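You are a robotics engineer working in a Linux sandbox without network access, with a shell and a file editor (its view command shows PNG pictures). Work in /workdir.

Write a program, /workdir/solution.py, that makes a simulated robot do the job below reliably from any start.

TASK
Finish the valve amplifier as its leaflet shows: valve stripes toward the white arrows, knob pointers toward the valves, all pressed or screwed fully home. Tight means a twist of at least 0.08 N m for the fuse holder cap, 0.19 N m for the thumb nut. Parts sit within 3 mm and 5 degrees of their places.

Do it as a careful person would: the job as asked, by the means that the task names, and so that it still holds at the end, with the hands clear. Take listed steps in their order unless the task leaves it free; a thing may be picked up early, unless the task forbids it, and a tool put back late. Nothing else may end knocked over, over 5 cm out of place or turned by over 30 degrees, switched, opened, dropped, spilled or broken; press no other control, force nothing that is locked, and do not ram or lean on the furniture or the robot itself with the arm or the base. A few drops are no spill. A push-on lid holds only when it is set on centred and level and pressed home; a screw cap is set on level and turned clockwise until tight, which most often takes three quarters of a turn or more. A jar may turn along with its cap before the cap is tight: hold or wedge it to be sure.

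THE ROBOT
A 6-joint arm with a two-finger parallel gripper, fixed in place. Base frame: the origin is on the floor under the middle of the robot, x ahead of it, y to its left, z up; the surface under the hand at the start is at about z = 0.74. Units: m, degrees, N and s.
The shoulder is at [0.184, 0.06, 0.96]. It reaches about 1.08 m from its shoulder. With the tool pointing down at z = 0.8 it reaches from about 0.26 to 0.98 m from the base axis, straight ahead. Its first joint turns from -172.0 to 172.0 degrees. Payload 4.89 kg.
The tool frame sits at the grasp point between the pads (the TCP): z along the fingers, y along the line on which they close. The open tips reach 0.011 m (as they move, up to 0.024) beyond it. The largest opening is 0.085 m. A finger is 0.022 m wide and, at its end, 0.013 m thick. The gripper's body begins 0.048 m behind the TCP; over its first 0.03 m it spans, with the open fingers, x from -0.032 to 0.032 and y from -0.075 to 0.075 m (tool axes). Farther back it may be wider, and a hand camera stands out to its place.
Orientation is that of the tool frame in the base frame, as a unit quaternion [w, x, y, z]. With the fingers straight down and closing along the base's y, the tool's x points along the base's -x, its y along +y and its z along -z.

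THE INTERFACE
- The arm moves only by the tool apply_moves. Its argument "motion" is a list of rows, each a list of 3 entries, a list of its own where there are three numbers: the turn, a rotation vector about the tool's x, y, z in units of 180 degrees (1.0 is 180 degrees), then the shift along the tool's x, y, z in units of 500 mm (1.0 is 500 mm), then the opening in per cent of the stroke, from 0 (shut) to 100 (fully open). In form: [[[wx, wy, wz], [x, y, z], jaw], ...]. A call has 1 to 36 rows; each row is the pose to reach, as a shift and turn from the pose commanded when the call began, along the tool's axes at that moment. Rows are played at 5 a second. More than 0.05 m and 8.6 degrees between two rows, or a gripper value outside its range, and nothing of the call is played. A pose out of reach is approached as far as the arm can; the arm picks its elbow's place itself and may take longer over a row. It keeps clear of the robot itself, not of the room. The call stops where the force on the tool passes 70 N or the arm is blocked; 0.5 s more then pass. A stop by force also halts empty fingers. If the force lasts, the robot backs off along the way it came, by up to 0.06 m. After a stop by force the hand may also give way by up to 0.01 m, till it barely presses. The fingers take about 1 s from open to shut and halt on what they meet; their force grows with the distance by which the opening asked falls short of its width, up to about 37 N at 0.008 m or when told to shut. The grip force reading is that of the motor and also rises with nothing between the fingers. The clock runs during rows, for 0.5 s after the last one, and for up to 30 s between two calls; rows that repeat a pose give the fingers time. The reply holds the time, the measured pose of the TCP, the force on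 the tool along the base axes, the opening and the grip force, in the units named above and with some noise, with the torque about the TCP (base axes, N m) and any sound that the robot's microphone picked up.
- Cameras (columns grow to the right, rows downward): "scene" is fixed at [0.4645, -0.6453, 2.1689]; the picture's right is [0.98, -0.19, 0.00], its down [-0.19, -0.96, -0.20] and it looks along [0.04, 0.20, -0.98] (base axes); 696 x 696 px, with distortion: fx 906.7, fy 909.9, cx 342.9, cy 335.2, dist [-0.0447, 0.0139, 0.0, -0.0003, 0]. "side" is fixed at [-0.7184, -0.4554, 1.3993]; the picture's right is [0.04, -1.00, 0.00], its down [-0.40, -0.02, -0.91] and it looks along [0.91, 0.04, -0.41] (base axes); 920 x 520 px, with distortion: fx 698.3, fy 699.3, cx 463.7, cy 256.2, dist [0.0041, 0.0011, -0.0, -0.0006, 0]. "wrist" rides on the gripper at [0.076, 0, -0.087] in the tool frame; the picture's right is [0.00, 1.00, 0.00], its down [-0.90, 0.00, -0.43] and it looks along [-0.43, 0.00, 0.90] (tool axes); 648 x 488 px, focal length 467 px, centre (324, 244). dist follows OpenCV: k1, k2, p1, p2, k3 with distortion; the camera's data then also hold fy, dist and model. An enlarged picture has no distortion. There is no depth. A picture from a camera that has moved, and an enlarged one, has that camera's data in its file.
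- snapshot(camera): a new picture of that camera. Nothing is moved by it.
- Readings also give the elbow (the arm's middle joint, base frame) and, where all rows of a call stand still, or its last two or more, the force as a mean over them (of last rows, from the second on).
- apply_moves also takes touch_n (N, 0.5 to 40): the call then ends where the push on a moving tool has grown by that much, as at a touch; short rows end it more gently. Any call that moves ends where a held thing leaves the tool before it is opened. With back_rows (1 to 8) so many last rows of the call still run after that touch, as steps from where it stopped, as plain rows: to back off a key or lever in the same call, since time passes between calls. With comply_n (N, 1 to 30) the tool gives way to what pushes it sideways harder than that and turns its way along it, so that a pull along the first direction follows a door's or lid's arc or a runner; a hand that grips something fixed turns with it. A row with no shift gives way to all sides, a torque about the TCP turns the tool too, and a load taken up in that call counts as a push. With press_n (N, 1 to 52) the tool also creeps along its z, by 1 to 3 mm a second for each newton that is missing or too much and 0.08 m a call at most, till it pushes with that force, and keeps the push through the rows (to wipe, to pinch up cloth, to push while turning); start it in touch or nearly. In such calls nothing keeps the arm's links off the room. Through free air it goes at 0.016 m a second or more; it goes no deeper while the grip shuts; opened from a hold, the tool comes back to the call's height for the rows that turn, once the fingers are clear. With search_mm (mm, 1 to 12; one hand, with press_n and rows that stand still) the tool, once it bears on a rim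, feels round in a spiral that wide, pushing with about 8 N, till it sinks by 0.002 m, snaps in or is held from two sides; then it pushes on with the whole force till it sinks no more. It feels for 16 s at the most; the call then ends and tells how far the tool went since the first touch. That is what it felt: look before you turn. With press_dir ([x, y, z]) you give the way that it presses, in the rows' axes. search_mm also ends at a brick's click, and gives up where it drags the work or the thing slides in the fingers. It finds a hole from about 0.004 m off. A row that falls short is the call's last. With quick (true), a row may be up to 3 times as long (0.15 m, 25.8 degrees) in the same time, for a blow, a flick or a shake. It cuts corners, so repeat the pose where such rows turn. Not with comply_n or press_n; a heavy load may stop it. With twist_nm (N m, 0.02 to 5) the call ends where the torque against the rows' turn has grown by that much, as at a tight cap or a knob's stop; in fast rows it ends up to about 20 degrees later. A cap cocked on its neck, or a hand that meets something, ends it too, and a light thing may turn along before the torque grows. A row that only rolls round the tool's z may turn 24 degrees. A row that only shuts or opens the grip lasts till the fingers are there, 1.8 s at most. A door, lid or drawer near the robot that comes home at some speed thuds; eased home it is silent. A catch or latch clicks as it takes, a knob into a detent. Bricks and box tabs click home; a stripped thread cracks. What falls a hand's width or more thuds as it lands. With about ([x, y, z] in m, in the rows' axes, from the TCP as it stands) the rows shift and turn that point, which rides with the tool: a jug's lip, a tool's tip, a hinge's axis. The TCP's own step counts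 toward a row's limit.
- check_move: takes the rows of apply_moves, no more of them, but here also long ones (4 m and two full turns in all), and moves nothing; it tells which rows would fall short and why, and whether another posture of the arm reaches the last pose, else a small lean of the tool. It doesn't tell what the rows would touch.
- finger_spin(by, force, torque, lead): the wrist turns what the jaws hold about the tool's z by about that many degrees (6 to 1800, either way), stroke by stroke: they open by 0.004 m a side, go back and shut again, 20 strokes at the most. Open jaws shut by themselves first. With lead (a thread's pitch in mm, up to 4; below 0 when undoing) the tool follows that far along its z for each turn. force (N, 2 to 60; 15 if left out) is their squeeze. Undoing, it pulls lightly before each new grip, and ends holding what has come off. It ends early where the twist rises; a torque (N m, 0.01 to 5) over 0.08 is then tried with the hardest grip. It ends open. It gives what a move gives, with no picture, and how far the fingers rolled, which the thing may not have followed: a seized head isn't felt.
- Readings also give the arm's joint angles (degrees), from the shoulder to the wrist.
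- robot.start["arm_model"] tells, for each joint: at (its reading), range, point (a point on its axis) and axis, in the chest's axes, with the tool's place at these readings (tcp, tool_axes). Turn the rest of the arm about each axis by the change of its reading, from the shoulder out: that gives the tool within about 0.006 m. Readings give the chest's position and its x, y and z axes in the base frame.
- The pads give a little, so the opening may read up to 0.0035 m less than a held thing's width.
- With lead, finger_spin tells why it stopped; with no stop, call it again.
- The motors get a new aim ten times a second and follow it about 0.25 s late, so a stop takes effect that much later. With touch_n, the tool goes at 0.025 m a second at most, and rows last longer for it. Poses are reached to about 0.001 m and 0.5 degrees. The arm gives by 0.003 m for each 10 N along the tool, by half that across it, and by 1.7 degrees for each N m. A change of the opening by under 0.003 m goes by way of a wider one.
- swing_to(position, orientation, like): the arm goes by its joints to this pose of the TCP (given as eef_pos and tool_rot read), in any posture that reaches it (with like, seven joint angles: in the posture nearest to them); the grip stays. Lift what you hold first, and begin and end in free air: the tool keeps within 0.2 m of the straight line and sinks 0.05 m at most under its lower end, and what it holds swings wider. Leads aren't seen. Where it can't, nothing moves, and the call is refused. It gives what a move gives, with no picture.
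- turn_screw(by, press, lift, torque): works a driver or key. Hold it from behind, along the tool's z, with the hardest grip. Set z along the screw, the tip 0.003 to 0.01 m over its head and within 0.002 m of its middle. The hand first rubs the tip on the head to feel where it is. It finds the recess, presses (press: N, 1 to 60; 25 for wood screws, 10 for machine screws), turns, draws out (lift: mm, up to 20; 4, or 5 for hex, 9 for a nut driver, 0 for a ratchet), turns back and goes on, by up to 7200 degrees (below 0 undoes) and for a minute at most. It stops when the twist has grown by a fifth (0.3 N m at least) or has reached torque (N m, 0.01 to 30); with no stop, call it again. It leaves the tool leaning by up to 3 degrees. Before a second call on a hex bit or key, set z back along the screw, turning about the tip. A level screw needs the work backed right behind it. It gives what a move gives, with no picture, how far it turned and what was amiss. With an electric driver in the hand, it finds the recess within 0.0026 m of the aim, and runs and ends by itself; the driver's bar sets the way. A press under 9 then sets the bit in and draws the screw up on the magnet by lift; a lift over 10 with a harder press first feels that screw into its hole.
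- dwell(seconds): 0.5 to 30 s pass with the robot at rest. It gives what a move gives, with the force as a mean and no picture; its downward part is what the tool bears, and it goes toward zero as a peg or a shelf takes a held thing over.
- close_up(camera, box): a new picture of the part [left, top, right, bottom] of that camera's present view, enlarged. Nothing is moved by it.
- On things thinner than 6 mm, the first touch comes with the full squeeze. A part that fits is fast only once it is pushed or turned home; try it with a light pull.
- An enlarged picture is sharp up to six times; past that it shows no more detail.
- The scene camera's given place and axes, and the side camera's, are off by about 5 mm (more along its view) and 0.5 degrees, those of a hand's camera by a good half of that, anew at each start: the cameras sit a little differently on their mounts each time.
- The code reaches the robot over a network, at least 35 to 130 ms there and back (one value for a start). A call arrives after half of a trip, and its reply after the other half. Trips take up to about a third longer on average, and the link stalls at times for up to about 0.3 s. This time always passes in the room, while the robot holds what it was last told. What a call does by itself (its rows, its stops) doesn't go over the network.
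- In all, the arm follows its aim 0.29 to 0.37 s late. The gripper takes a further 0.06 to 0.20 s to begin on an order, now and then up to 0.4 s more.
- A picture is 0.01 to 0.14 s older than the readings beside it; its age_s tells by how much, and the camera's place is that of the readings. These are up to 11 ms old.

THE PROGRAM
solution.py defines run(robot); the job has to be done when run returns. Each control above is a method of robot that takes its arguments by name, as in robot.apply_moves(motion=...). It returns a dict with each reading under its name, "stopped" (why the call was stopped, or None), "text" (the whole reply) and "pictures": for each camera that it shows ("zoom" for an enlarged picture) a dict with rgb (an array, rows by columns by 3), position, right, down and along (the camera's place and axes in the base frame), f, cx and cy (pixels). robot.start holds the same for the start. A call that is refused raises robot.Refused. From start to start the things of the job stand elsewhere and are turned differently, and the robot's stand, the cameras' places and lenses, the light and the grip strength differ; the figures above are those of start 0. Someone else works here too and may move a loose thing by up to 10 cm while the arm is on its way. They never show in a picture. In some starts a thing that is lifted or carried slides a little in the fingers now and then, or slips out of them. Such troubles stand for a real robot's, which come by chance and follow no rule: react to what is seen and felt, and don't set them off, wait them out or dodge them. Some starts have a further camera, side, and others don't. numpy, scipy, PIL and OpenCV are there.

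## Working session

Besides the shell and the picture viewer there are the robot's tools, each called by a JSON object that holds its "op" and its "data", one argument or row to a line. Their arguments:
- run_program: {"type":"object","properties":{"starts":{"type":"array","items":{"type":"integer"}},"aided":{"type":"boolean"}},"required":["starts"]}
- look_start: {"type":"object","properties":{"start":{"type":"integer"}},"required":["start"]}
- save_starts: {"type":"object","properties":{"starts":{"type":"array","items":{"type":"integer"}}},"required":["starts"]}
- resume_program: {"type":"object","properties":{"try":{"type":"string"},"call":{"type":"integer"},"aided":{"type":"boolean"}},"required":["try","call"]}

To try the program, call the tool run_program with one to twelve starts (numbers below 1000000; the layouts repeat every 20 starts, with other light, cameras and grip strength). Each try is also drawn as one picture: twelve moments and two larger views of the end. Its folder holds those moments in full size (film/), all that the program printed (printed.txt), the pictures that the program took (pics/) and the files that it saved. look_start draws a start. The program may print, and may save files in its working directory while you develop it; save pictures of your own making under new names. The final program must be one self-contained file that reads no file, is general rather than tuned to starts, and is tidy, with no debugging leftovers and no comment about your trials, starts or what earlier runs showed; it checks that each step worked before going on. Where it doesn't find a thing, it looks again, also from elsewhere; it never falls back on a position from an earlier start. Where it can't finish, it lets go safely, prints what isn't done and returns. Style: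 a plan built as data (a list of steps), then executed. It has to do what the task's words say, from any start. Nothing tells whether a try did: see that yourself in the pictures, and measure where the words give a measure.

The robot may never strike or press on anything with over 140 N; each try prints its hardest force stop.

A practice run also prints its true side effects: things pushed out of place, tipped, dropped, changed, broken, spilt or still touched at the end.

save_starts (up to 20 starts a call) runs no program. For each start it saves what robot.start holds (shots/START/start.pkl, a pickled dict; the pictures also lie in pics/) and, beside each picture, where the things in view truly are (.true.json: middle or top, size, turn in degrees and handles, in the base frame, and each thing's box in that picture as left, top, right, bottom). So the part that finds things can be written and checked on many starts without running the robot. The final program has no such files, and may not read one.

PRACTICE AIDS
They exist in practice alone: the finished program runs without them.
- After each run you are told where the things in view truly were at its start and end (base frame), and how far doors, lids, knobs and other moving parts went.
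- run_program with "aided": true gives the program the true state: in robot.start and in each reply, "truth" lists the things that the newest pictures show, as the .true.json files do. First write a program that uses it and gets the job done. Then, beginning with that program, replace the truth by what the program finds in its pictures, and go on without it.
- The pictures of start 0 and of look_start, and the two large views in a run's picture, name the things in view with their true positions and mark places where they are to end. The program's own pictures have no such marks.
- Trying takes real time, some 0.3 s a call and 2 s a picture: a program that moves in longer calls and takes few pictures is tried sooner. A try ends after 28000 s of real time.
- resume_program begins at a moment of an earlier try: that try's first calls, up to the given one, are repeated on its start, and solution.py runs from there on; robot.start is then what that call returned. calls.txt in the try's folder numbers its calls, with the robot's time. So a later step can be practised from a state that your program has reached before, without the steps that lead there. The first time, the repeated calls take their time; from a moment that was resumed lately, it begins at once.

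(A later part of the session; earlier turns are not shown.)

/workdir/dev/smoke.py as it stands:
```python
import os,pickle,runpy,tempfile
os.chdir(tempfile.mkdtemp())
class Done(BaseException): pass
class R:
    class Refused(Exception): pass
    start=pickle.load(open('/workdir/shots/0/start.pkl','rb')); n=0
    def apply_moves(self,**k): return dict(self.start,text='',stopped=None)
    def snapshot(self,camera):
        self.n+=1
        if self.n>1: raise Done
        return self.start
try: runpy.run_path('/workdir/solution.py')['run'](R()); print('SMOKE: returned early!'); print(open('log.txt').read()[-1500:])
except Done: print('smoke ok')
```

```bash
cd /workdir; ls; wc -l src/*.py; cat build.sh final.sh; cat /tmp/e.py
```

```text
__pycache__
build.sh
dev
final.sh
pics
runs
shots
solution.py
src
start0
   155 src/a_base.py
    87 src/b_chassis.py
   377 src/c_parts.py
    83 src/d_room.py
   185 src/d_stray.py
   242 src/e_arm.py
   281 src/f_bench.py
   470 src/g_job.py
   166 src/h_rescue.py
    63 src/i_plan.py
  2109 total
#!/bin/bash
cd /workdir; cat src/*.py "$@" > solution.py; python3 -m py_compile solution.py && python3 -m pyflakes solution.py 2>/dev/null | grep -v "imported but\|redefinition" | head
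python3 dev/smoke.py
#!/bin/bash
# builds the final, hook-free solution.py
cd /workdir
cat src/*.py | grep -v '^ *NOTE(' | sed 's/ or FORCE(kind)//' > solution.py
python3 -m py_compile solution.py && (python3 -m pyflakes solution.py 2>/dev/null; grep -n "NOTE\|FORCE" solution.py; wc -l solution.py)
python3 dev/smoke.py
def sub(f, a, b, n=1):
    p='/workdir/src/'+f; s=open(p).read(); assert s.count(a)==n, (f, a, s.count(a)); open(p,'w').write(s.replace(a,b))
```

```bash
cd /workdir; cat src/a_base.py src/b_chassis.py
```

```text
"""Assembles the valve amplifier as its leaflet shows.

Lengths are in millimetres and angles in degrees. The chassis frame has its origin on the table
under the middle socket, x along the row of sockets (left to right) and y toward the back.
A heading is the direction in which the hand camera looks while the fingers point down.
"""
from functools import partial

import cv2
import numpy as np
from scipy import ndimage
from scipy.optimize import least_squares
from scipy.spatial.transform import Rotation

UP = np.array([0.0, 0.0, 1.0])
TABLE_GUESS = 740.0

DECK = 62.0
SOCKET_TOP = 76.0
SOCKETS = [(52.0 * k, 0.0) for k in range(-2, 3)]
SHAFTS = [(-130.0 + 52.0 * k, -57.0) for k in range(4)]
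LAMP = (82.0, -57.0)
HOLDER = (135.0, -57.0)
POSTS = [(-150.0, 0.0), (150.0, 0.0)]
POST_SHOULDER = 186.0
POST_TOP = 203.0


class Trouble(Exception):
    """A step did not work."""


# ---------------------------------------------------------------- geometry

def wrap(angle):
    return (angle + 180.0) % 360.0 - 180.0


def rot_z(angle):
    c, s = np.cos(np.radians(angle)), np.sin(np.radians(angle))
    return np.array([[c, -s, 0.0], [s, c, 0.0], [0.0, 0.0, 1.0]])


def direction(angle):
    return rot_z(angle)[:, 0]


def bearing(vector):
    return float(np.degrees(np.arctan2(vector[1], vector[0])))


def pointing_down(heading, lean=0.0):
    """Tool axes for a heading; a positive lean turns the camera toward looking straight down."""
    return rot_z(heading) @ np.diag([-1.0, 1.0, -1.0]) @ Rotation.from_euler('y', lean, degrees=True).as_matrix()


def at_height(point, z):
    return np.array([point[0], point[1], z], float)


def unit(vectors):
    return vectors / np.linalg.norm(vectors, axis=-1, keepdims=True)


def apart(a, b):
    return float(np.hypot(a[0] - b[0], a[1] - b[1]))


class Frame:
    """An upright frame: an origin and a turn about the vertical."""

    def __init__(self, origin, yaw):
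        self.origin, self.yaw = np.array(origin, float), float(yaw)
        self.axes = rot_z(yaw)

    def world(self, x, y, z=0.0):
        return self.origin + np.stack(np.broadcast_arrays(x, y, z), -1) @ self.axes.T

    def local(self, points):
        return (np.asarray(points) - self.origin) @ self.axes


class View:
    """A picture with its camera. `mount` corrects the camera's given place (shift, then turn)."""

    def __init__(self, picture, mount=np.zeros(6)):
        self.picture = picture
        self.rgb = np.ascontiguousarray(picture['rgb'])
        u, _, v = np.linalg.svd(np.array([picture['right'], picture['down'], picture['along']]).T)
        self.given_axes = u @ v
        self.given_place = 1000.0 * np.array(picture['position'])
        self.focal = np.array([picture['f'], picture.get('fy') or picture['f']])
        self.centre = np.array([picture['cx'], picture['cy']]) - 0.5
        self.dist = picture.get('dist')
        self.clear = np.ones(self.rgb.shape[:2], np.uint8)
        self.remount(mount)

    def remount(self, mount):
        self.mount = mount
        self.place = self.given_place + self.given_axes @ mount[:3]
        self.axes = self.given_axes @ Rotation.from_rotvec(mount[3:6], degrees=True).as_matrix()

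    def pixels(self, points):
        local = (np.asarray(points) - self.place) @ self.axes
        flat = local[..., :2] / np.maximum(local[..., 2:], 1e-3)
        if self.dist is not None:
            k1, k2, p1, p2, k3 = self.dist
            x, y = flat[..., 0], flat[..., 1]
            r = np.minimum(x * x + y * y, 1.0)
            gain = 1 + r * (k1 + r * (k2 + r * k3))
            flat = np.stack([x * gain + 2 * p1 * x * y + p2 * (r + 2 * x * x),
                             y * gain + p1 * (r + 2 * y * y) + 2 * p2 * x * y], -1)
        return flat * self.focal + self.centre

    def sees(self, points, margin=0.0):
        size = np.array(self.rgb.shape[1::-1]) - 1
        pixels = self.pixels(points)
        return ((pixels >= margin) & (pixels <= size - margin)).all(-1)

    def shows(self, points):
        """Whether points are in the picture and not known to be covered."""
        pixels = np.clip(np.rint(self.pixels(points)), 0, np.array(self.clear.shape[::-1]) - 1).astype(int)
        return self.sees(points) & (self.clear[pixels[..., 1], pixels[..., 0]] > 0)

    def grain(self, point):
        """Millimetres to a pixel at that point."""
        return float((np.asarray(point) - self.place) @ self.axes[:, 2] / self.focal[0])

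    def colours(self, points, image=None):
        """The picture's values at points in space, in an array of the points' shape."""
        image = self.rgb if image is None else image
        pixels = self.pixels(points).astype(np.float32)
        flat = pixels.reshape(-1, pixels.shape[-2], 2)
        values = cv2.remap(image, flat[..., 0], flat[..., 1], cv2.INTER_LINEAR, borderMode=cv2.BORDER_REPLICATE)
        return values.reshape(pixels.shape[:-1] + image.shape[2:]).astype(np.float32)

    def smoothed(self, point, blur):
        """The picture, blurred by that many millimetres at the point's distance."""
        sigma = max(blur / abs(self.grain(point)), 0.3)
        return cv2.GaussianBlur(self.rgb.astype(np.float32), (0, 0), sigma)


def grid(half_x, half_y, step):
    nx, ny = int(round(half_x / step)), int(round(half_y / step))
    return np.meshgrid(np.arange(-nx, nx + 1) * step, np.arange(-ny, ny + 1) * step)


def peak(scores):
    """The highest score of a map and its place (column, row) from the map's middle, between cells."""
    row, col = np.unravel_index(np.argmax(scores), scores.shape)
    place = np.array([col - (scores.shape[1] - 1) / 2, row - (scores.shape[0] - 1) / 2])
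    for k, line, i in ((0, scores[row], col), (1, scores[:, col], row)):
        if 0 < i < len(line) - 1:
            place[k] += 0.5 * (line[i + 1] - line[i - 1]) / max(2 * line[i] - line[i - 1] - line[i + 1], 1e-9)
    return float(scores[row, col]), place


# ---------------------------------------------------------------- finding the chassis

PIN_HOLES = 8.67 * np.array([direction(22.5 + 45.0 * k) for k in range(8)])


def deck_pattern(x, y):
    """The bare chassis from above."""
    image = np.empty(x.shape + (3,), np.float32)
    image[:] = (130, 135, 125)
    image[(abs(x) < 180) & (y > -89) & (y < 101)] = (55, 95, 110)
    image[(abs(x) < 170) & (y > -87) & (y < -35)] = (225, 215, 175)
    image[(y > 49) & (y < 101) & (((x > -150) & (x < -50)) | ((x > 45) & (x < 150)))] = (25, 25, 25)
    for sx, sy in SOCKETS:
        image[np.hypot(x - sx, y - sy) < 16] = (205, 205, 195)
    return cv2.GaussianBlur(image, (0, 0), 0.8)


def spot_chassis(view):
    """How well the chassis is matched anywhere within the arm's reach, and its rough frame."""
    step, level = 5.0, TABLE_GUESS + DECK + 5
    middle = view.place + view.axes[:, 2] * (level - view.place[2]) / view.axes[2, 2]
    image = view.smoothed(middle, 2.5)
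    pattern = deck_pattern(*grid(190, 110, step))
    x, y = grid(750, 750, step)

    def match(yaw):
        frame = Frame(middle, yaw)
        points = frame.world(x, y)
        plan = view.colours(points, image)
        seen = view.sees(points)
        plan[~seen] = np.median(plan[seen], 0)
        plan += np.random.default_rng(0).normal(0, 3, plan.shape).astype(np.float32)
        middles = frame.world(*grid(750 - 190, 750 - 110, step))
        reachable = abs(np.hypot(middles[..., 0], middles[..., 1]) - 650) < 300
        score, place = peak(cv2.matchTemplate(plan, pattern, cv2.TM_CCOEFF_NORMED) * reachable)
        return score, yaw, frame.world(*(place * step), TABLE_GUESS - level)

    _, yaw, _ = max((match(yaw) for yaw in range(0, 360, 8)), key=lambda m: m[0])
    score, yaw, origin = max((match(yaw + turn) for turn in range(-5, 6)), key=lambda m: m[0])
    return score, Frame(origin, wrap(yaw))


def pin_holes(view, chassis, reach):
    """Pin holes of the empty sockets: their places on the chassis and in the picture."""
    step = 0.25
    x, y = grid(13, 13, step)
    pattern = np.ones(x.shape, np.float32)
    for hole in PIN_HOLES:
        pattern -= np.clip((1.4 - np.hypot(x - hole[0], y - hole[1])) / 0.5 + 0.5, 0, 1)
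    ring = ((np.hypot(x, y) > 6.5) & (np.hypot(x, y) < 13)).astype(np.float32)
    wide_x, wide_y = grid(13 + reach, 13 + reach, step)
    near_x, near_y = grid(2.5, 2.5, step)
    near = np.hypot(near_x, near_y)
    places, pixels = [], []
    for sx, sy in SOCKETS:
        if not view.sees(chassis.world(sx + x[::104, ::104], sy + y[::104, ::104], SOCKET_TOP)).all():
            continue
        grey = view.colours(chassis.world(sx + wide_x, sy + wide_y, SOCKET_TOP)).mean(2)
        score, place = peak(np.nan_to_num(cv2.matchTemplate(grey, pattern, cv2.TM_CCOEFF_NORMED, mask=ring), posinf=0))
        if score < 0.62:
            continue
        for hole in PIN_HOLES:
            spot = np.array([sx, sy]) + place * step + hole[:2]
            for _ in range(3):
                patch = view.colours(chassis.world(spot[0] + near_x, spot[1] + near_y, SOCKET_TOP)).mean(2)
                light, dark = np.median(patch[(near > 2.0) & (near < 2.5)]), patch[near < 0.8].min()
                weight = np.clip((light - patch) / max(light - dark, 1.0) - 0.3, 0, 0.4) * (near < 2.25) + 1e-9
                spot += np.array([(weight * near_x).sum(), (weight * near_y).sum()]) / weight.sum()
            places.append((sx + hole[0], sy + hole[1], SOCKET_TOP))
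            pixels.append(view.pixels(chassis.world(*spot, SOCKET_TOP)))
    return np.reshape(places, (-1, 3)), np.reshape(pixels, (-1, 2))


def adjust(views, sightings, chassis):
    """The chassis frame and the camera's mount that fit all sightings, and the misfit in millimetres."""
    def misfit(values):
        frame, errors = Frame(values[6:9], values[9]), []
        for view, (places, pixels) in zip(views, sightings):
            view.remount(values[:6])
            errors.append(((view.pixels(frame.world(*places.T)) - pixels) * view.grain(chassis.origin)).ravel())
        return np.concatenate(errors + [values[:3] * 0.05, values[3:6] * 0.5, [(values[8] - TABLE_GUESS) * 0.02]])

    fit = least_squares(misfit, np.r_[np.zeros(6), chassis.origin, chassis.yaw], x_scale='jac', loss='soft_l1', f_scale=0.3)
    error = float(np.sqrt(np.mean(misfit(fit.x) ** 2)))
    return Frame(fit.x[6:9], fit.x[9]), fit.x[:6], error
```

```bash
cd /workdir; cat src/c_parts.py
```

```text
# ---------------------------------------------------------------- finding the parts

class Kind:
    """A kind of round part.

    outline: (radius, height) of the rings that make its silhouette.
    rims: (radius, height, share) of further visible edges; share is the part of the ring that shows.
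    tint: ranges of brightness, redness and yellowness.
    faint: the least strength that its edges have in a close look.
    """

    def __init__(self, name, radius, height, outline=(), rims=(), tint=None, faint=0.33):
        self.name, self.radius, self.height = name, radius, height
        self.outline, self.rims, self.tint, self.faint = outline, rims, tint, faint


KNOB_OUTLINE = ((11.9, 1.1), (11.6, 16.5), (10.3, 19.0))
RED_KNOB = Kind('red knob', 12.0, 19.0, KNOB_OUTLINE, tint=((-9, 9), (0.55, 9), (-0.25, 0.3)))
BLACK_KNOB = Kind('black knob', 12.0, 19.0, KNOB_OUTLINE, tint=((-9, -0.55), (-0.15, 0.15), (-0.2, 0.1)))
JEWEL = Kind('lamp jewel', 10.0, 20.0, ((9.5, 4.2), (9.5, 12.2), (8.9, 14.5), (5.1, 19.0)), tint=((-9, 9), (-9, -0.6), (0.2, 9)))
CAP = Kind('fuse holder cap', 11.0, 29.0, ((10.8, 0.9), (10.75, 27.85), (9.4, 29.0)), tint=((-9, 9), (0.17, 0.58), (0.05, 0.5)))
NUT = Kind('thumb nut', 13.0, 15.0, ((12.65, 5.1), (12.65, 14.65)), ((3.25, 14.65, 1.0),), tint=((-9, 9), (0.0, 0.55), (0.52, 9)))
CAN = Kind('shield can', 19.0, 84.0, rims=((18.2, 84.0, 1.0), (8.0, 83.7, 1.0), (19.2, 83.0, 0.5)),
           tint=((-9, 9), (-0.15, 0.18), (-0.25, 0.15)), faint=0.21)
SHORT_VALVE = Kind('short valve', 15.0, 64.0, rims=((15.0, 1.7, 0.45), (14.95, 16.7, 0.5), (11.45, 25.2, 0.65)),
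                   tint=((-9, 9), (0.5, 9), (-0.25, 0.3)))
TALL_VALVE = Kind('tall valve', 16.0, 86.0, rims=((16.0, 1.5, 0.45), (15.95, 20.4, 0.5), (11.45, 29.1, 0.7)),
                  tint=((-9, -0.55), (-0.15, 0.2), (-0.25, 0.1)))
RECTIFIER = Kind('rectifier valve', 21.0, 98.0, rims=((16.6, 1.7, 0.45), (16.55, 20.4, 0.5), (11.45, 29.1, 0.7)),
                 tint=((-0.5, 9), (0.08, 0.45), (0.12, 0.6)))
GUARD = Kind('valve guard', 27.0, 14.0)
FUSE = Kind('fuse', 3.0, 32.0, ((3.1, 25.0), (3.0, 31.5)), ((2.6, 32.0, 1.0),), faint=0.27)
BARE_FUSE = Kind('fuse', 3.0, 32.0, rims=((2.9, 0.0, 0.45), (2.9, -0.2, 0.45), (2.85, 6.25, 0.4), (2.85, 25.0, 0.4), (2.6, 31.8, 1.0)))


def tints(rgb, grey):
    """Log brightness, redness and yellowness of colours, against the table's grey."""
    logs = np.log((rgb + 6.0) / (grey + 6.0))
    return logs.mean(-1), logs[..., 0] - logs[..., 1], logs[..., 1] - logs[..., 2]


def table_grey(view):
    """The colour of the table: the commonest one that is neither dark nor vivid."""
    rgb = view.rgb[::4, ::4].reshape(-1, 3).astype(np.float32)
    high = rgb.max(1)
    rgb = rgb[(high >= 0.55 * np.percentile(high, 75)) & (high < 250)]
    hues = np.stack(tints(rgb, np.ones(3))[1:], 1)
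    counts, reds, yellows = np.histogram2d(*hues.T, bins=30, range=((-0.25, 0.35), (-0.15, 0.45)))
    red, yellow = np.unravel_index(np.argmax(ndimage.gaussian_filter(counts, 1.0, mode='constant')), counts.shape)
    near = np.hypot(*(hues - [reds[red] + 0.01, yellows[yellow] + 0.01]).T) < 0.06
    return np.median(rgb[near], 0) if near.any() else np.full(3, 130.0, np.float32)


def likeness(rgb, grey, tint):
    """From 0 to 1, how well colours lie within a tint's ranges."""
    result = 1.0
    for value, (low, high), soft in zip(tints(rgb, grey), tint, (0.25, 0.1, 0.1)):
        result = result * np.clip(np.minimum(value - low, high - value) / soft + 0.5, 0, 1)
    return result.astype(np.float32)


def ring_kernel(inner, outer, step, wave=None):
    x, y = grid(outer + step, outer + step, step)
    radius = np.hypot(x, y)
    kernel = np.clip(np.minimum(radius - inner, outer - radius) / step + 0.5, 0, 1)
    kernel /= kernel.sum()
    return (kernel if wave is None else kernel * wave(2 * np.arctan2(y, x))).astype(np.float32)


def round_edges(plan, radius, step):
    """For each cell of a plan view, how well edges follow a circle around it (up to 1)."""
    logs = np.log(plan + 6.0)
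    dx, dy = (cv2.Sobel(logs, cv2.CV_32F, *axis) / (8 * step) for axis in ((1, 0), (0, 1)))
    xx, yy, xy = (dx * dx).mean(2), (dy * dy).mean(2), (dx * dy).mean(2)
    power = xx + yy + 0.015 ** 2
    return sum(cv2.filter2D(part / power, -1, ring_kernel(radius - 1.2, radius + 1.2, step, wave))
               for part, wave in ((xx - yy, np.cos), (2 * xy, np.sin)))


def evidence(view, kind, frame, x, y, step):
    """For each spot of a grid on the table, how much it looks as if the part stood there."""
    image = view.smoothed(frame.origin, 0.5)
    grey = table_grey(view)
    match = likeness(image, grey, kind.tint)
    top = view.colours(frame.world(x, y, kind.height - 1), image)
    if kind is CAN:
        rings = [round_edges(top, radius, step) for radius in (18.5, 8.0)]
        plain = cv2.filter2D(view.colours(frame.world(x, y, kind.height), match), -1, ring_kernel(0, 17, step))
        return np.sqrt(np.clip(rings[0], 0, 1) * np.clip(rings[1], 0, 1)) * 1.6 * plain
    levels = [view.colours(frame.world(x, y, share * kind.height), match) for share in (0.25, 0.5, 0.85)]
    inside = cv2.filter2D(np.mean(levels, 0), -1, ring_kernel(-1, 0.8 * kind.radius, step))
    around = cv2.filter2D(levels[1], -1, ring_kernel(kind.radius + 4, kind.radius + 11, step))
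    if kind is BLACK_KNOB:
        rim = cv2.filter2D(view.colours(frame.world(x, y, kind.height - 2), match), -1, ring_kernel(9.5, 12.0, step))
        neutral = cv2.filter2D(likeness(top, grey, CAN.tint), -1, ring_kernel(-1, 9, step))
        shape = np.clip(round_edges(top, 11.5, step) / 0.55, 0, 1)
        return (np.maximum(inside, 0.5 * (rim + shape)) - around) * neutral * (0.5 + 0.5 * shape)
    return inside - 1.3 * around


def cover(view, corners):
    """Marks what lies behind a convex body as unseen."""
    ahead = (corners - view.place) @ view.axes[:, 2] > 20
    if ahead.sum() >= 3:
        pixels = np.clip(view.pixels(corners[ahead]), -3e4, 3e4).astype(np.int32)
        cv2.fillConvexPoly(view.clear, cv2.convexHull(pixels), 0)


def box_corners(low, high):
    return np.array(np.meshgrid(*zip(low, high))).reshape(3, -1).T


def candidates(views, kind, frame, half_x, half_y):
    """Likely places of a part around the frame's origin, the best first, as (score, place)."""
    step = 1.0 if kind in (CAN, BLACK_KNOB) else 2.0
    x, y = grid(half_x, half_y, step)
    middle = frame.world(x, y, 0.9 * kind.height)
    total, weight = 0.0, 0.0
    for view in views:
        seen = cv2.filter2D(view.shows(middle).astype(np.float32), -1, ring_kernel(-1, kind.radius, step)) ** 3
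        total, weight = total + seen * evidence(view, kind, frame, x, y, step), weight + seen
    score = total / (weight + 0.12)
    rows, cols = np.nonzero((score == ndimage.maximum_filter(score, int(24 / step) + 1)) & (score > 0.3))
    return sorted(((float(score[r, c]), frame.world(x[r, c], y[r, c])) for r, c in zip(rows, cols)), key=lambda c: -c[0])


def ring_points(base, axes, radius, height, angles):
    angles = np.radians(angles)
    return base + np.stack(np.broadcast_arrays(radius * np.cos(angles), radius * np.sin(angles), height), -1) @ axes.T


def contour(view, kind, base, axes):
    """Points along the edges that the part shows to the camera, and a second point a little farther along each."""
    points, onward = [], []
    if kind.outline:
        cloud = np.vstack([ring_points(base, axes, r, z, np.arange(0, 360, 7.5)) for r, z in kind.outline])
        loop = cloud[cv2.convexHull(view.pixels(cloud).astype(np.float32), returnPoints=False)[:, 0]]
        loop = np.vstack([loop, loop[:1]])
        run = np.r_[0, np.cumsum(np.linalg.norm(np.diff(view.pixels(loop), axis=0), axis=1))]
        for shift, store in ((0.0, points), (0.003, onward)):
            marks = (np.arange(80) / 80 + shift) * run[-1]
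            store.append(np.stack([np.interp(marks, run, loop[:, k]) for k in range(3)], -1))
    facing = bearing((view.place - base) @ axes)
    for radius, height, share in kind.rims:
        angles = facing + np.linspace(-180, 180, int(50 * share), endpoint=False) * share
        points.append(ring_points(base, axes, radius, height, angles))
        onward.append(ring_points(base, axes, radius, height, angles + 1))
    return np.vstack(points), np.vstack(onward)


def edge_fit(view, points, onward, ways, reach, doubt=(0.0, 0.0)):
    """Shifts a set of edge points along two ways until they lie on the picture's edges.

    Gives the strength of the edges (0 to 1) and the shift. `reach` is the farthest shift, one for both
    ways or one for each; `doubt` is the strength that each millimetre along a way has to gain.
    """
    along = view.pixels(onward) - view.pixels(points)
    normals = (along[:, ::-1] * [1, -1] / np.linalg.norm(along, axis=1, keepdims=True)).astype(np.float32)
    shown = view.shows(points)
    if shown.mean() < 0.3:
        return 0.0, np.zeros(3)
    points, normals = points[shown], normals[shown]
    grain = view.grain(points.mean(0))

    def search(start, span, step, blur):
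        image = np.log(view.smoothed(points.mean(0), max(blur, 0.6 * grain)) + 10.0)
        cells = np.stack(grid(*np.broadcast_to(span, 2), step), -1)
        shifts = start + cells.reshape(-1, 2)
        pixels = view.pixels(points + (shifts @ ways[:2])[:, None]).astype(np.float32)
        gap = normals * np.float32(max(1.5 * blur / grain, 1.0))
        near, far = (cv2.remap(image, *np.moveaxis(pixels + side * gap, -1, 0), cv2.INTER_LINEAR,
                               borderMode=cv2.BORDER_REPLICATE) for side in (-1, 1))
        contrast = np.sqrt(((near - far) ** 2).mean(-1))
        score, place = peak(((contrast / (contrast + 0.2)).mean(1) - abs(shifts) @ doubt).reshape(cells.shape[:2]))
        return score, start + step * place

    starts = (search(np.zeros(2), reach, 0.5, 0.45)[1], np.zeros(2))
    score, shift = max((search(start, np.minimum(reach, 0.8), 0.1, 0.2) for start in starts), key=lambda found: found[0])
    return score + abs(shift) @ doubt, shift @ ways[:2]


def pinpoint(view, kind, base, reach=4.0):
    """The exact place of a part that stands near `base`, and the strength of its edges."""
    score, shift = edge_fit(view, *contour(view, kind, base, np.eye(3)), np.eye(3), reach)
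    return score, base + shift


def match_plan(view, image, pattern, half_x, half_y, around, reach, height, turns, step):
    """Searches a flat pattern at a height, near a frame. Gives the score and the pattern's frame."""
    template = cv2.GaussianBlur(pattern(*grid(half_x, half_y, step)).astype(np.float32), (0, 0), 0.7)
    image = cv2.GaussianBlur(image, (0, 0), 0.4 * step / view.grain(around.origin))
    x, y = grid(half_x + reach, half_y + reach, step)
    best = (-1.0, around)
    for turn in turns:
        frame = Frame(around.origin, around.yaw + turn)
        points = frame.world(x, y, height)
        plan, shown = view.colours(points, image), view.shows(points)
        if shown.any():
            plan[~shown] = np.median(plan[shown])
            plan += np.random.default_rng(0).normal(0, 0.04, plan.shape).astype(np.float32)
            score, place = peak(cv2.matchTemplate(plan, template, cv2.TM_CCOEFF_NORMED))
            best = max(best, (score, Frame(frame.world(*(place * step)), frame.yaw)), key=lambda m: m[0])
    return best


def fit_frame(view, frame, points, onward, reach=5.0):
    """Moves and turns a frame a little until each half of its edges lies on the picture's edges."""
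    shown = view.shows(frame.world(*points.T))
    points, onward = points[shown], onward[shown]
    if len(points) < 20 or np.ptp(points[:, 0]) < 30:
        return 0.0, frame
    left = points[:, 0] < points[:, 0].mean()
    for span in (reach, 1.0):
        ends, shifts, scores = [], [], []
        for half in (left, ~left):
            score, shift = edge_fit(view, frame.world(*points[half].T), frame.world(*onward[half].T), frame.axes.T, span)
            ends.append(points[half, 0].mean())
            shifts.append(shift @ frame.axes)
            scores.append(score)
        slope = (shifts[1][1] - shifts[0][1]) / (ends[1] - ends[0])
        along = np.average([shifts[0][0], shifts[1][0]], weights=np.square(scores) + 1e-6)
        frame = Frame(frame.world(along, shifts[0][1] - slope * ends[0]), frame.yaw + np.degrees(slope))
    return min(scores), frame


def line_points(*segments):
    """Edge points along straight segments, each with a point a little farther along."""
    points, onward = [], []
    for start, end in np.array(segments, float):
        count = max(int(np.linalg.norm(end - start) / 4), 2)
        marks = start + (np.arange(count)[:, None] + 0.5) / count * (end - start)
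        points.append(marks)
        onward.append(marks + 0.01 * (end - start))
    return np.vstack(points), np.vstack(onward)


RACK_TOP = 20.0
RACK_SPAN = (-183.0, 142.0)
RACK_SEATS = (-112.0, -56.0, 0.0, 56.0, 112.0)
RACK_FUSE = -164.0


RACK_TINT = ((-1.1, 0.1), (-0.12, 0.12), (-0.25, -0.05))
RACK_EDGES = line_points(*[((RACK_SPAN[0], y, RACK_TOP), (RACK_SPAN[1], y, RACK_TOP)) for y in (-30, 30)],
                         *[((x, -30, RACK_TOP), (x, 30, RACK_TOP)) for x in RACK_SPAN for _ in range(3)])


def rack_pattern(x, y):
    image = np.where((x > RACK_SPAN[0]) & (x < RACK_SPAN[1]) & (abs(y) < 30), 1.0, 0.0)
    for seat in RACK_SEATS:
        image[np.hypot(x - seat, y) < 20] = 0.35
    return image


def find_rack(view, around):
    """The rack's frame: its origin is under the middle valve, its x points away from the fuse."""
    image = likeness(view.smoothed(around.origin, 1.0), table_grey(view), RACK_TINT)
    score, frame = match_plan(view, image, rack_pattern, 200, 42, around, 200, RACK_TOP, range(-45, 46, 3), 4.0)
    score, frame = match_plan(view, image, rack_pattern, 200, 42, frame, 8, RACK_TOP, np.arange(-2, 2.1, 0.5), 2.0)
    return score, fit_frame(view, frame, *RACK_EDGES)[1]


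def valve_kind(views, base):
    """Tells a valve by the colour of its base."""
    samples = []
    for view in views:
        facing = bearing(view.place - base) + np.arange(-50, 51, 10)
        points = np.stack([ring_points(base, np.eye(3), 15.0, z, facing) for z in (5, 9, 13)])
        if view.shows(points).all():
            samples.append([np.median(value) for value in tints(view.colours(points), table_grey(view))])
    if not samples:
        return None
    _, red, yellow = np.mean(samples, 0)
    return SHORT_VALVE if red > 0.4 else RECTIFIER if red + yellow > 0.17 else TALL_VALVE


def ridge(values, gap):
    """By how much each column stands out from those `gap` to either side, in most rows."""
    sides = np.maximum(np.roll(values, gap, 1), np.roll(values, -gap, 1))
    return ndimage.gaussian_filter1d(np.median(values - sides, 0), gap / 4, mode='wrap')


def mark_angle(profile, values, gap):
    """The strength and the middle, in degrees, of the light mark that a profile shows."""
    top = int(np.argmax(profile))
    near = np.arange(-gap, gap + 1)
    light = np.median(values[:, (top + near) % 360], 0)
    light = light - np.linspace(light[0], light[-1], len(light))
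    weight = np.clip(light / max(light.max(), 1e-6) - 0.25, 0, 0.5) + 1e-9
    return float(profile[top]), top + float(weight @ near / weight.sum())


def stripe(view, kind, base, axes=np.eye(3)):
    """The strength and the direction, in the given axes, of the white stripe on a valve's base."""
    angles = np.arange(360.0)
    points = np.stack([ring_points(base, axes, kind.rims[0][0] + 0.2, z, angles) for z in np.linspace(4, 15, 9)])
    values = np.log(view.colours(points, view.smoothed(base, 0.2)).min(-1) + 15.0)
    facing = abs(wrap(angles - bearing((view.place - base) @ axes))) < 73
    return mark_angle(ridge(values, 11) * (facing & view.shows(points).all(0)), values, 11)


def pointer(view, base, axes=np.eye(3)):
    """The strength and the direction, in the given axes, of the white line on a knob."""
    image = view.smoothed(base, 0.15)
    points = np.stack([ring_points(base, axes, r, 19.1, np.arange(360.0)) for r in np.linspace(5.5, 9.5, 9)])
    values = np.log(view.colours(points, image).min(-1) + 15.0)
    strength, angle = mark_angle(ridge(values, 18), values, 18)
    across, along = np.meshgrid(np.linspace(-2.2, 2.2, 45), np.linspace(3.5, 9.3, 15))
    strip = base + np.stack([along, across, np.full_like(along, 19.1)], -1) @ (axes @ rot_z(angle)).T
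    light = view.colours(strip, image).min(-1)
    light -= np.linspace(light[:, :4].mean(1), light[:, -4:].mean(1), 45, axis=1)
    weight = np.clip(light / np.maximum(light.max(1, keepdims=True), 1.0) - 0.3, 0, 0.4) + 1e-9
    slope = np.polyfit(along[:, 0], (weight * across).sum(1) / weight.sum(1), 1)[0]
    return strength, angle + float(np.clip(np.degrees(slope), -6, 6))


GUARD_TOP = 14.0
GUARD_SLOTS = np.arange(-120.0, 121.0, 16.0)
GUARD_EDGES = line_points(*[((x + side, -15, GUARD_TOP), (x + side, 15, GUARD_TOP)) for x in GUARD_SLOTS for side in (-3, 3)],
                          *[((x - 2.5, y, GUARD_TOP), (x + 2.5, y, GUARD_TOP)) for x in GUARD_SLOTS for y in (-17, 17)],
                          *[((-165, y, GUARD_TOP), (165, y, GUARD_TOP)) for y in (-27, 27)])


def guard_pattern(x, y):
    image = np.where((abs(x) < 168) & (abs(y) < 27), 0.35, 0.0)
    image[(abs(x) < 124) & (abs(abs(x) % 16 - 8) < 3) & (abs(y) < 17)] = -0.9
    image[np.hypot(abs(x) - 150, y) < 3.8] = -0.9
    return image


def find_guard(view, around, reach, turns):
    image = np.log(view.rgb.mean(2, dtype=np.float32) + 10.0)
    _, frame = match_plan(view, image, guard_pattern, 180, 38, around, reach, GUARD_TOP, turns, 2.0)
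    score, frame = match_plan(view, image, guard_pattern, 180, 38, frame, 20, GUARD_TOP, np.arange(-2, 2.1, 0.5), 1.0)
    return score, fit_frame(view, frame, *GUARD_EDGES)[1]


LEAFLET_LEAN = 30.0


def leaflet_points(x, s):
    """Points of the leaflet in its own frame; s runs up the sheet."""
    return np.stack(np.broadcast_arrays(x, s * np.sin(np.radians(LEAFLET_LEAN)), s * np.cos(np.radians(LEAFLET_LEAN))), -1)


def find_leaflet(views, chassis):
    """The frame of the leaflet's lower edge, from its white margin and its two large dark pictures."""
    x, s = (a.ravel() for a in np.meshgrid(np.arange(-224.0, 225.0, 14.0), np.r_[-18.0, -4.0, np.arange(4.0, 100.0, 13.0)]))
    shade = np.where((abs(x) < 210) & (s > 0), 1.0, 0.3)
    shade[(x > 68) & (x < 192) & (s > 12) & (s < 76)] = -0.6
    shade[(abs(x + 20) < 45) & (s > 18) & (s < 76)] = -0.6
    sheet = leaflet_points(x, np.maximum(s, 0)) + np.minimum(s, 0)[:, None] * [0, 1, 0]
    images = [np.log(view.smoothed(chassis.world(0, 250), 5.0).mean(2) + 10.0) for view in views]

    def best(around, reach_x, reach_y, step, turns):
        found = []
        for turn in turns:
            origins = around.world(*(a.ravel() for a in grid(reach_x, reach_y, step)))
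            points = origins[:, None] + sheet @ rot_z(around.yaw + turn).T
            total = 0.0
            for view, image in zip(views, images):
                shown = view.shows(points)
                count = shown.sum(1, keepdims=True) + 1e-6
                a, b = ((v - (v * shown).sum(1, keepdims=True) / count) * shown for v in (view.colours(points, image), shade))
                total = total + (a * b).sum(1) / np.sqrt((a * a).sum(1) * (b * b).sum(1) + 1.0) * np.sqrt(count[:, 0] / len(x))
            found.append((total.max(), Frame(origins[np.argmax(total)], around.yaw + turn)))
        return max(found, key=lambda f: f[0])

    _, frame = best(Frame(chassis.world(0, 280), chassis.yaw), 240, 135, 15.0, range(-36, 37, 4))
    return best(frame, 15, 15, 3.0, range(-4, 5))


ARROW_EDGES = [((x + side * 5.1, -33.1, DECK), (x, -20.8, DECK)) for x, _ in SOCKETS for side in (-1, 1)]
PANEL_EDGES = line_points(*[((-168, y, DECK), (168, y, DECK)) for y in (-87.15, -34.95)],
                          *[((x, -86, DECK), (x, -36, DECK)) for x in (-170.1, 170.1) for _ in range(2)], *ARROW_EDGES * 2)
```

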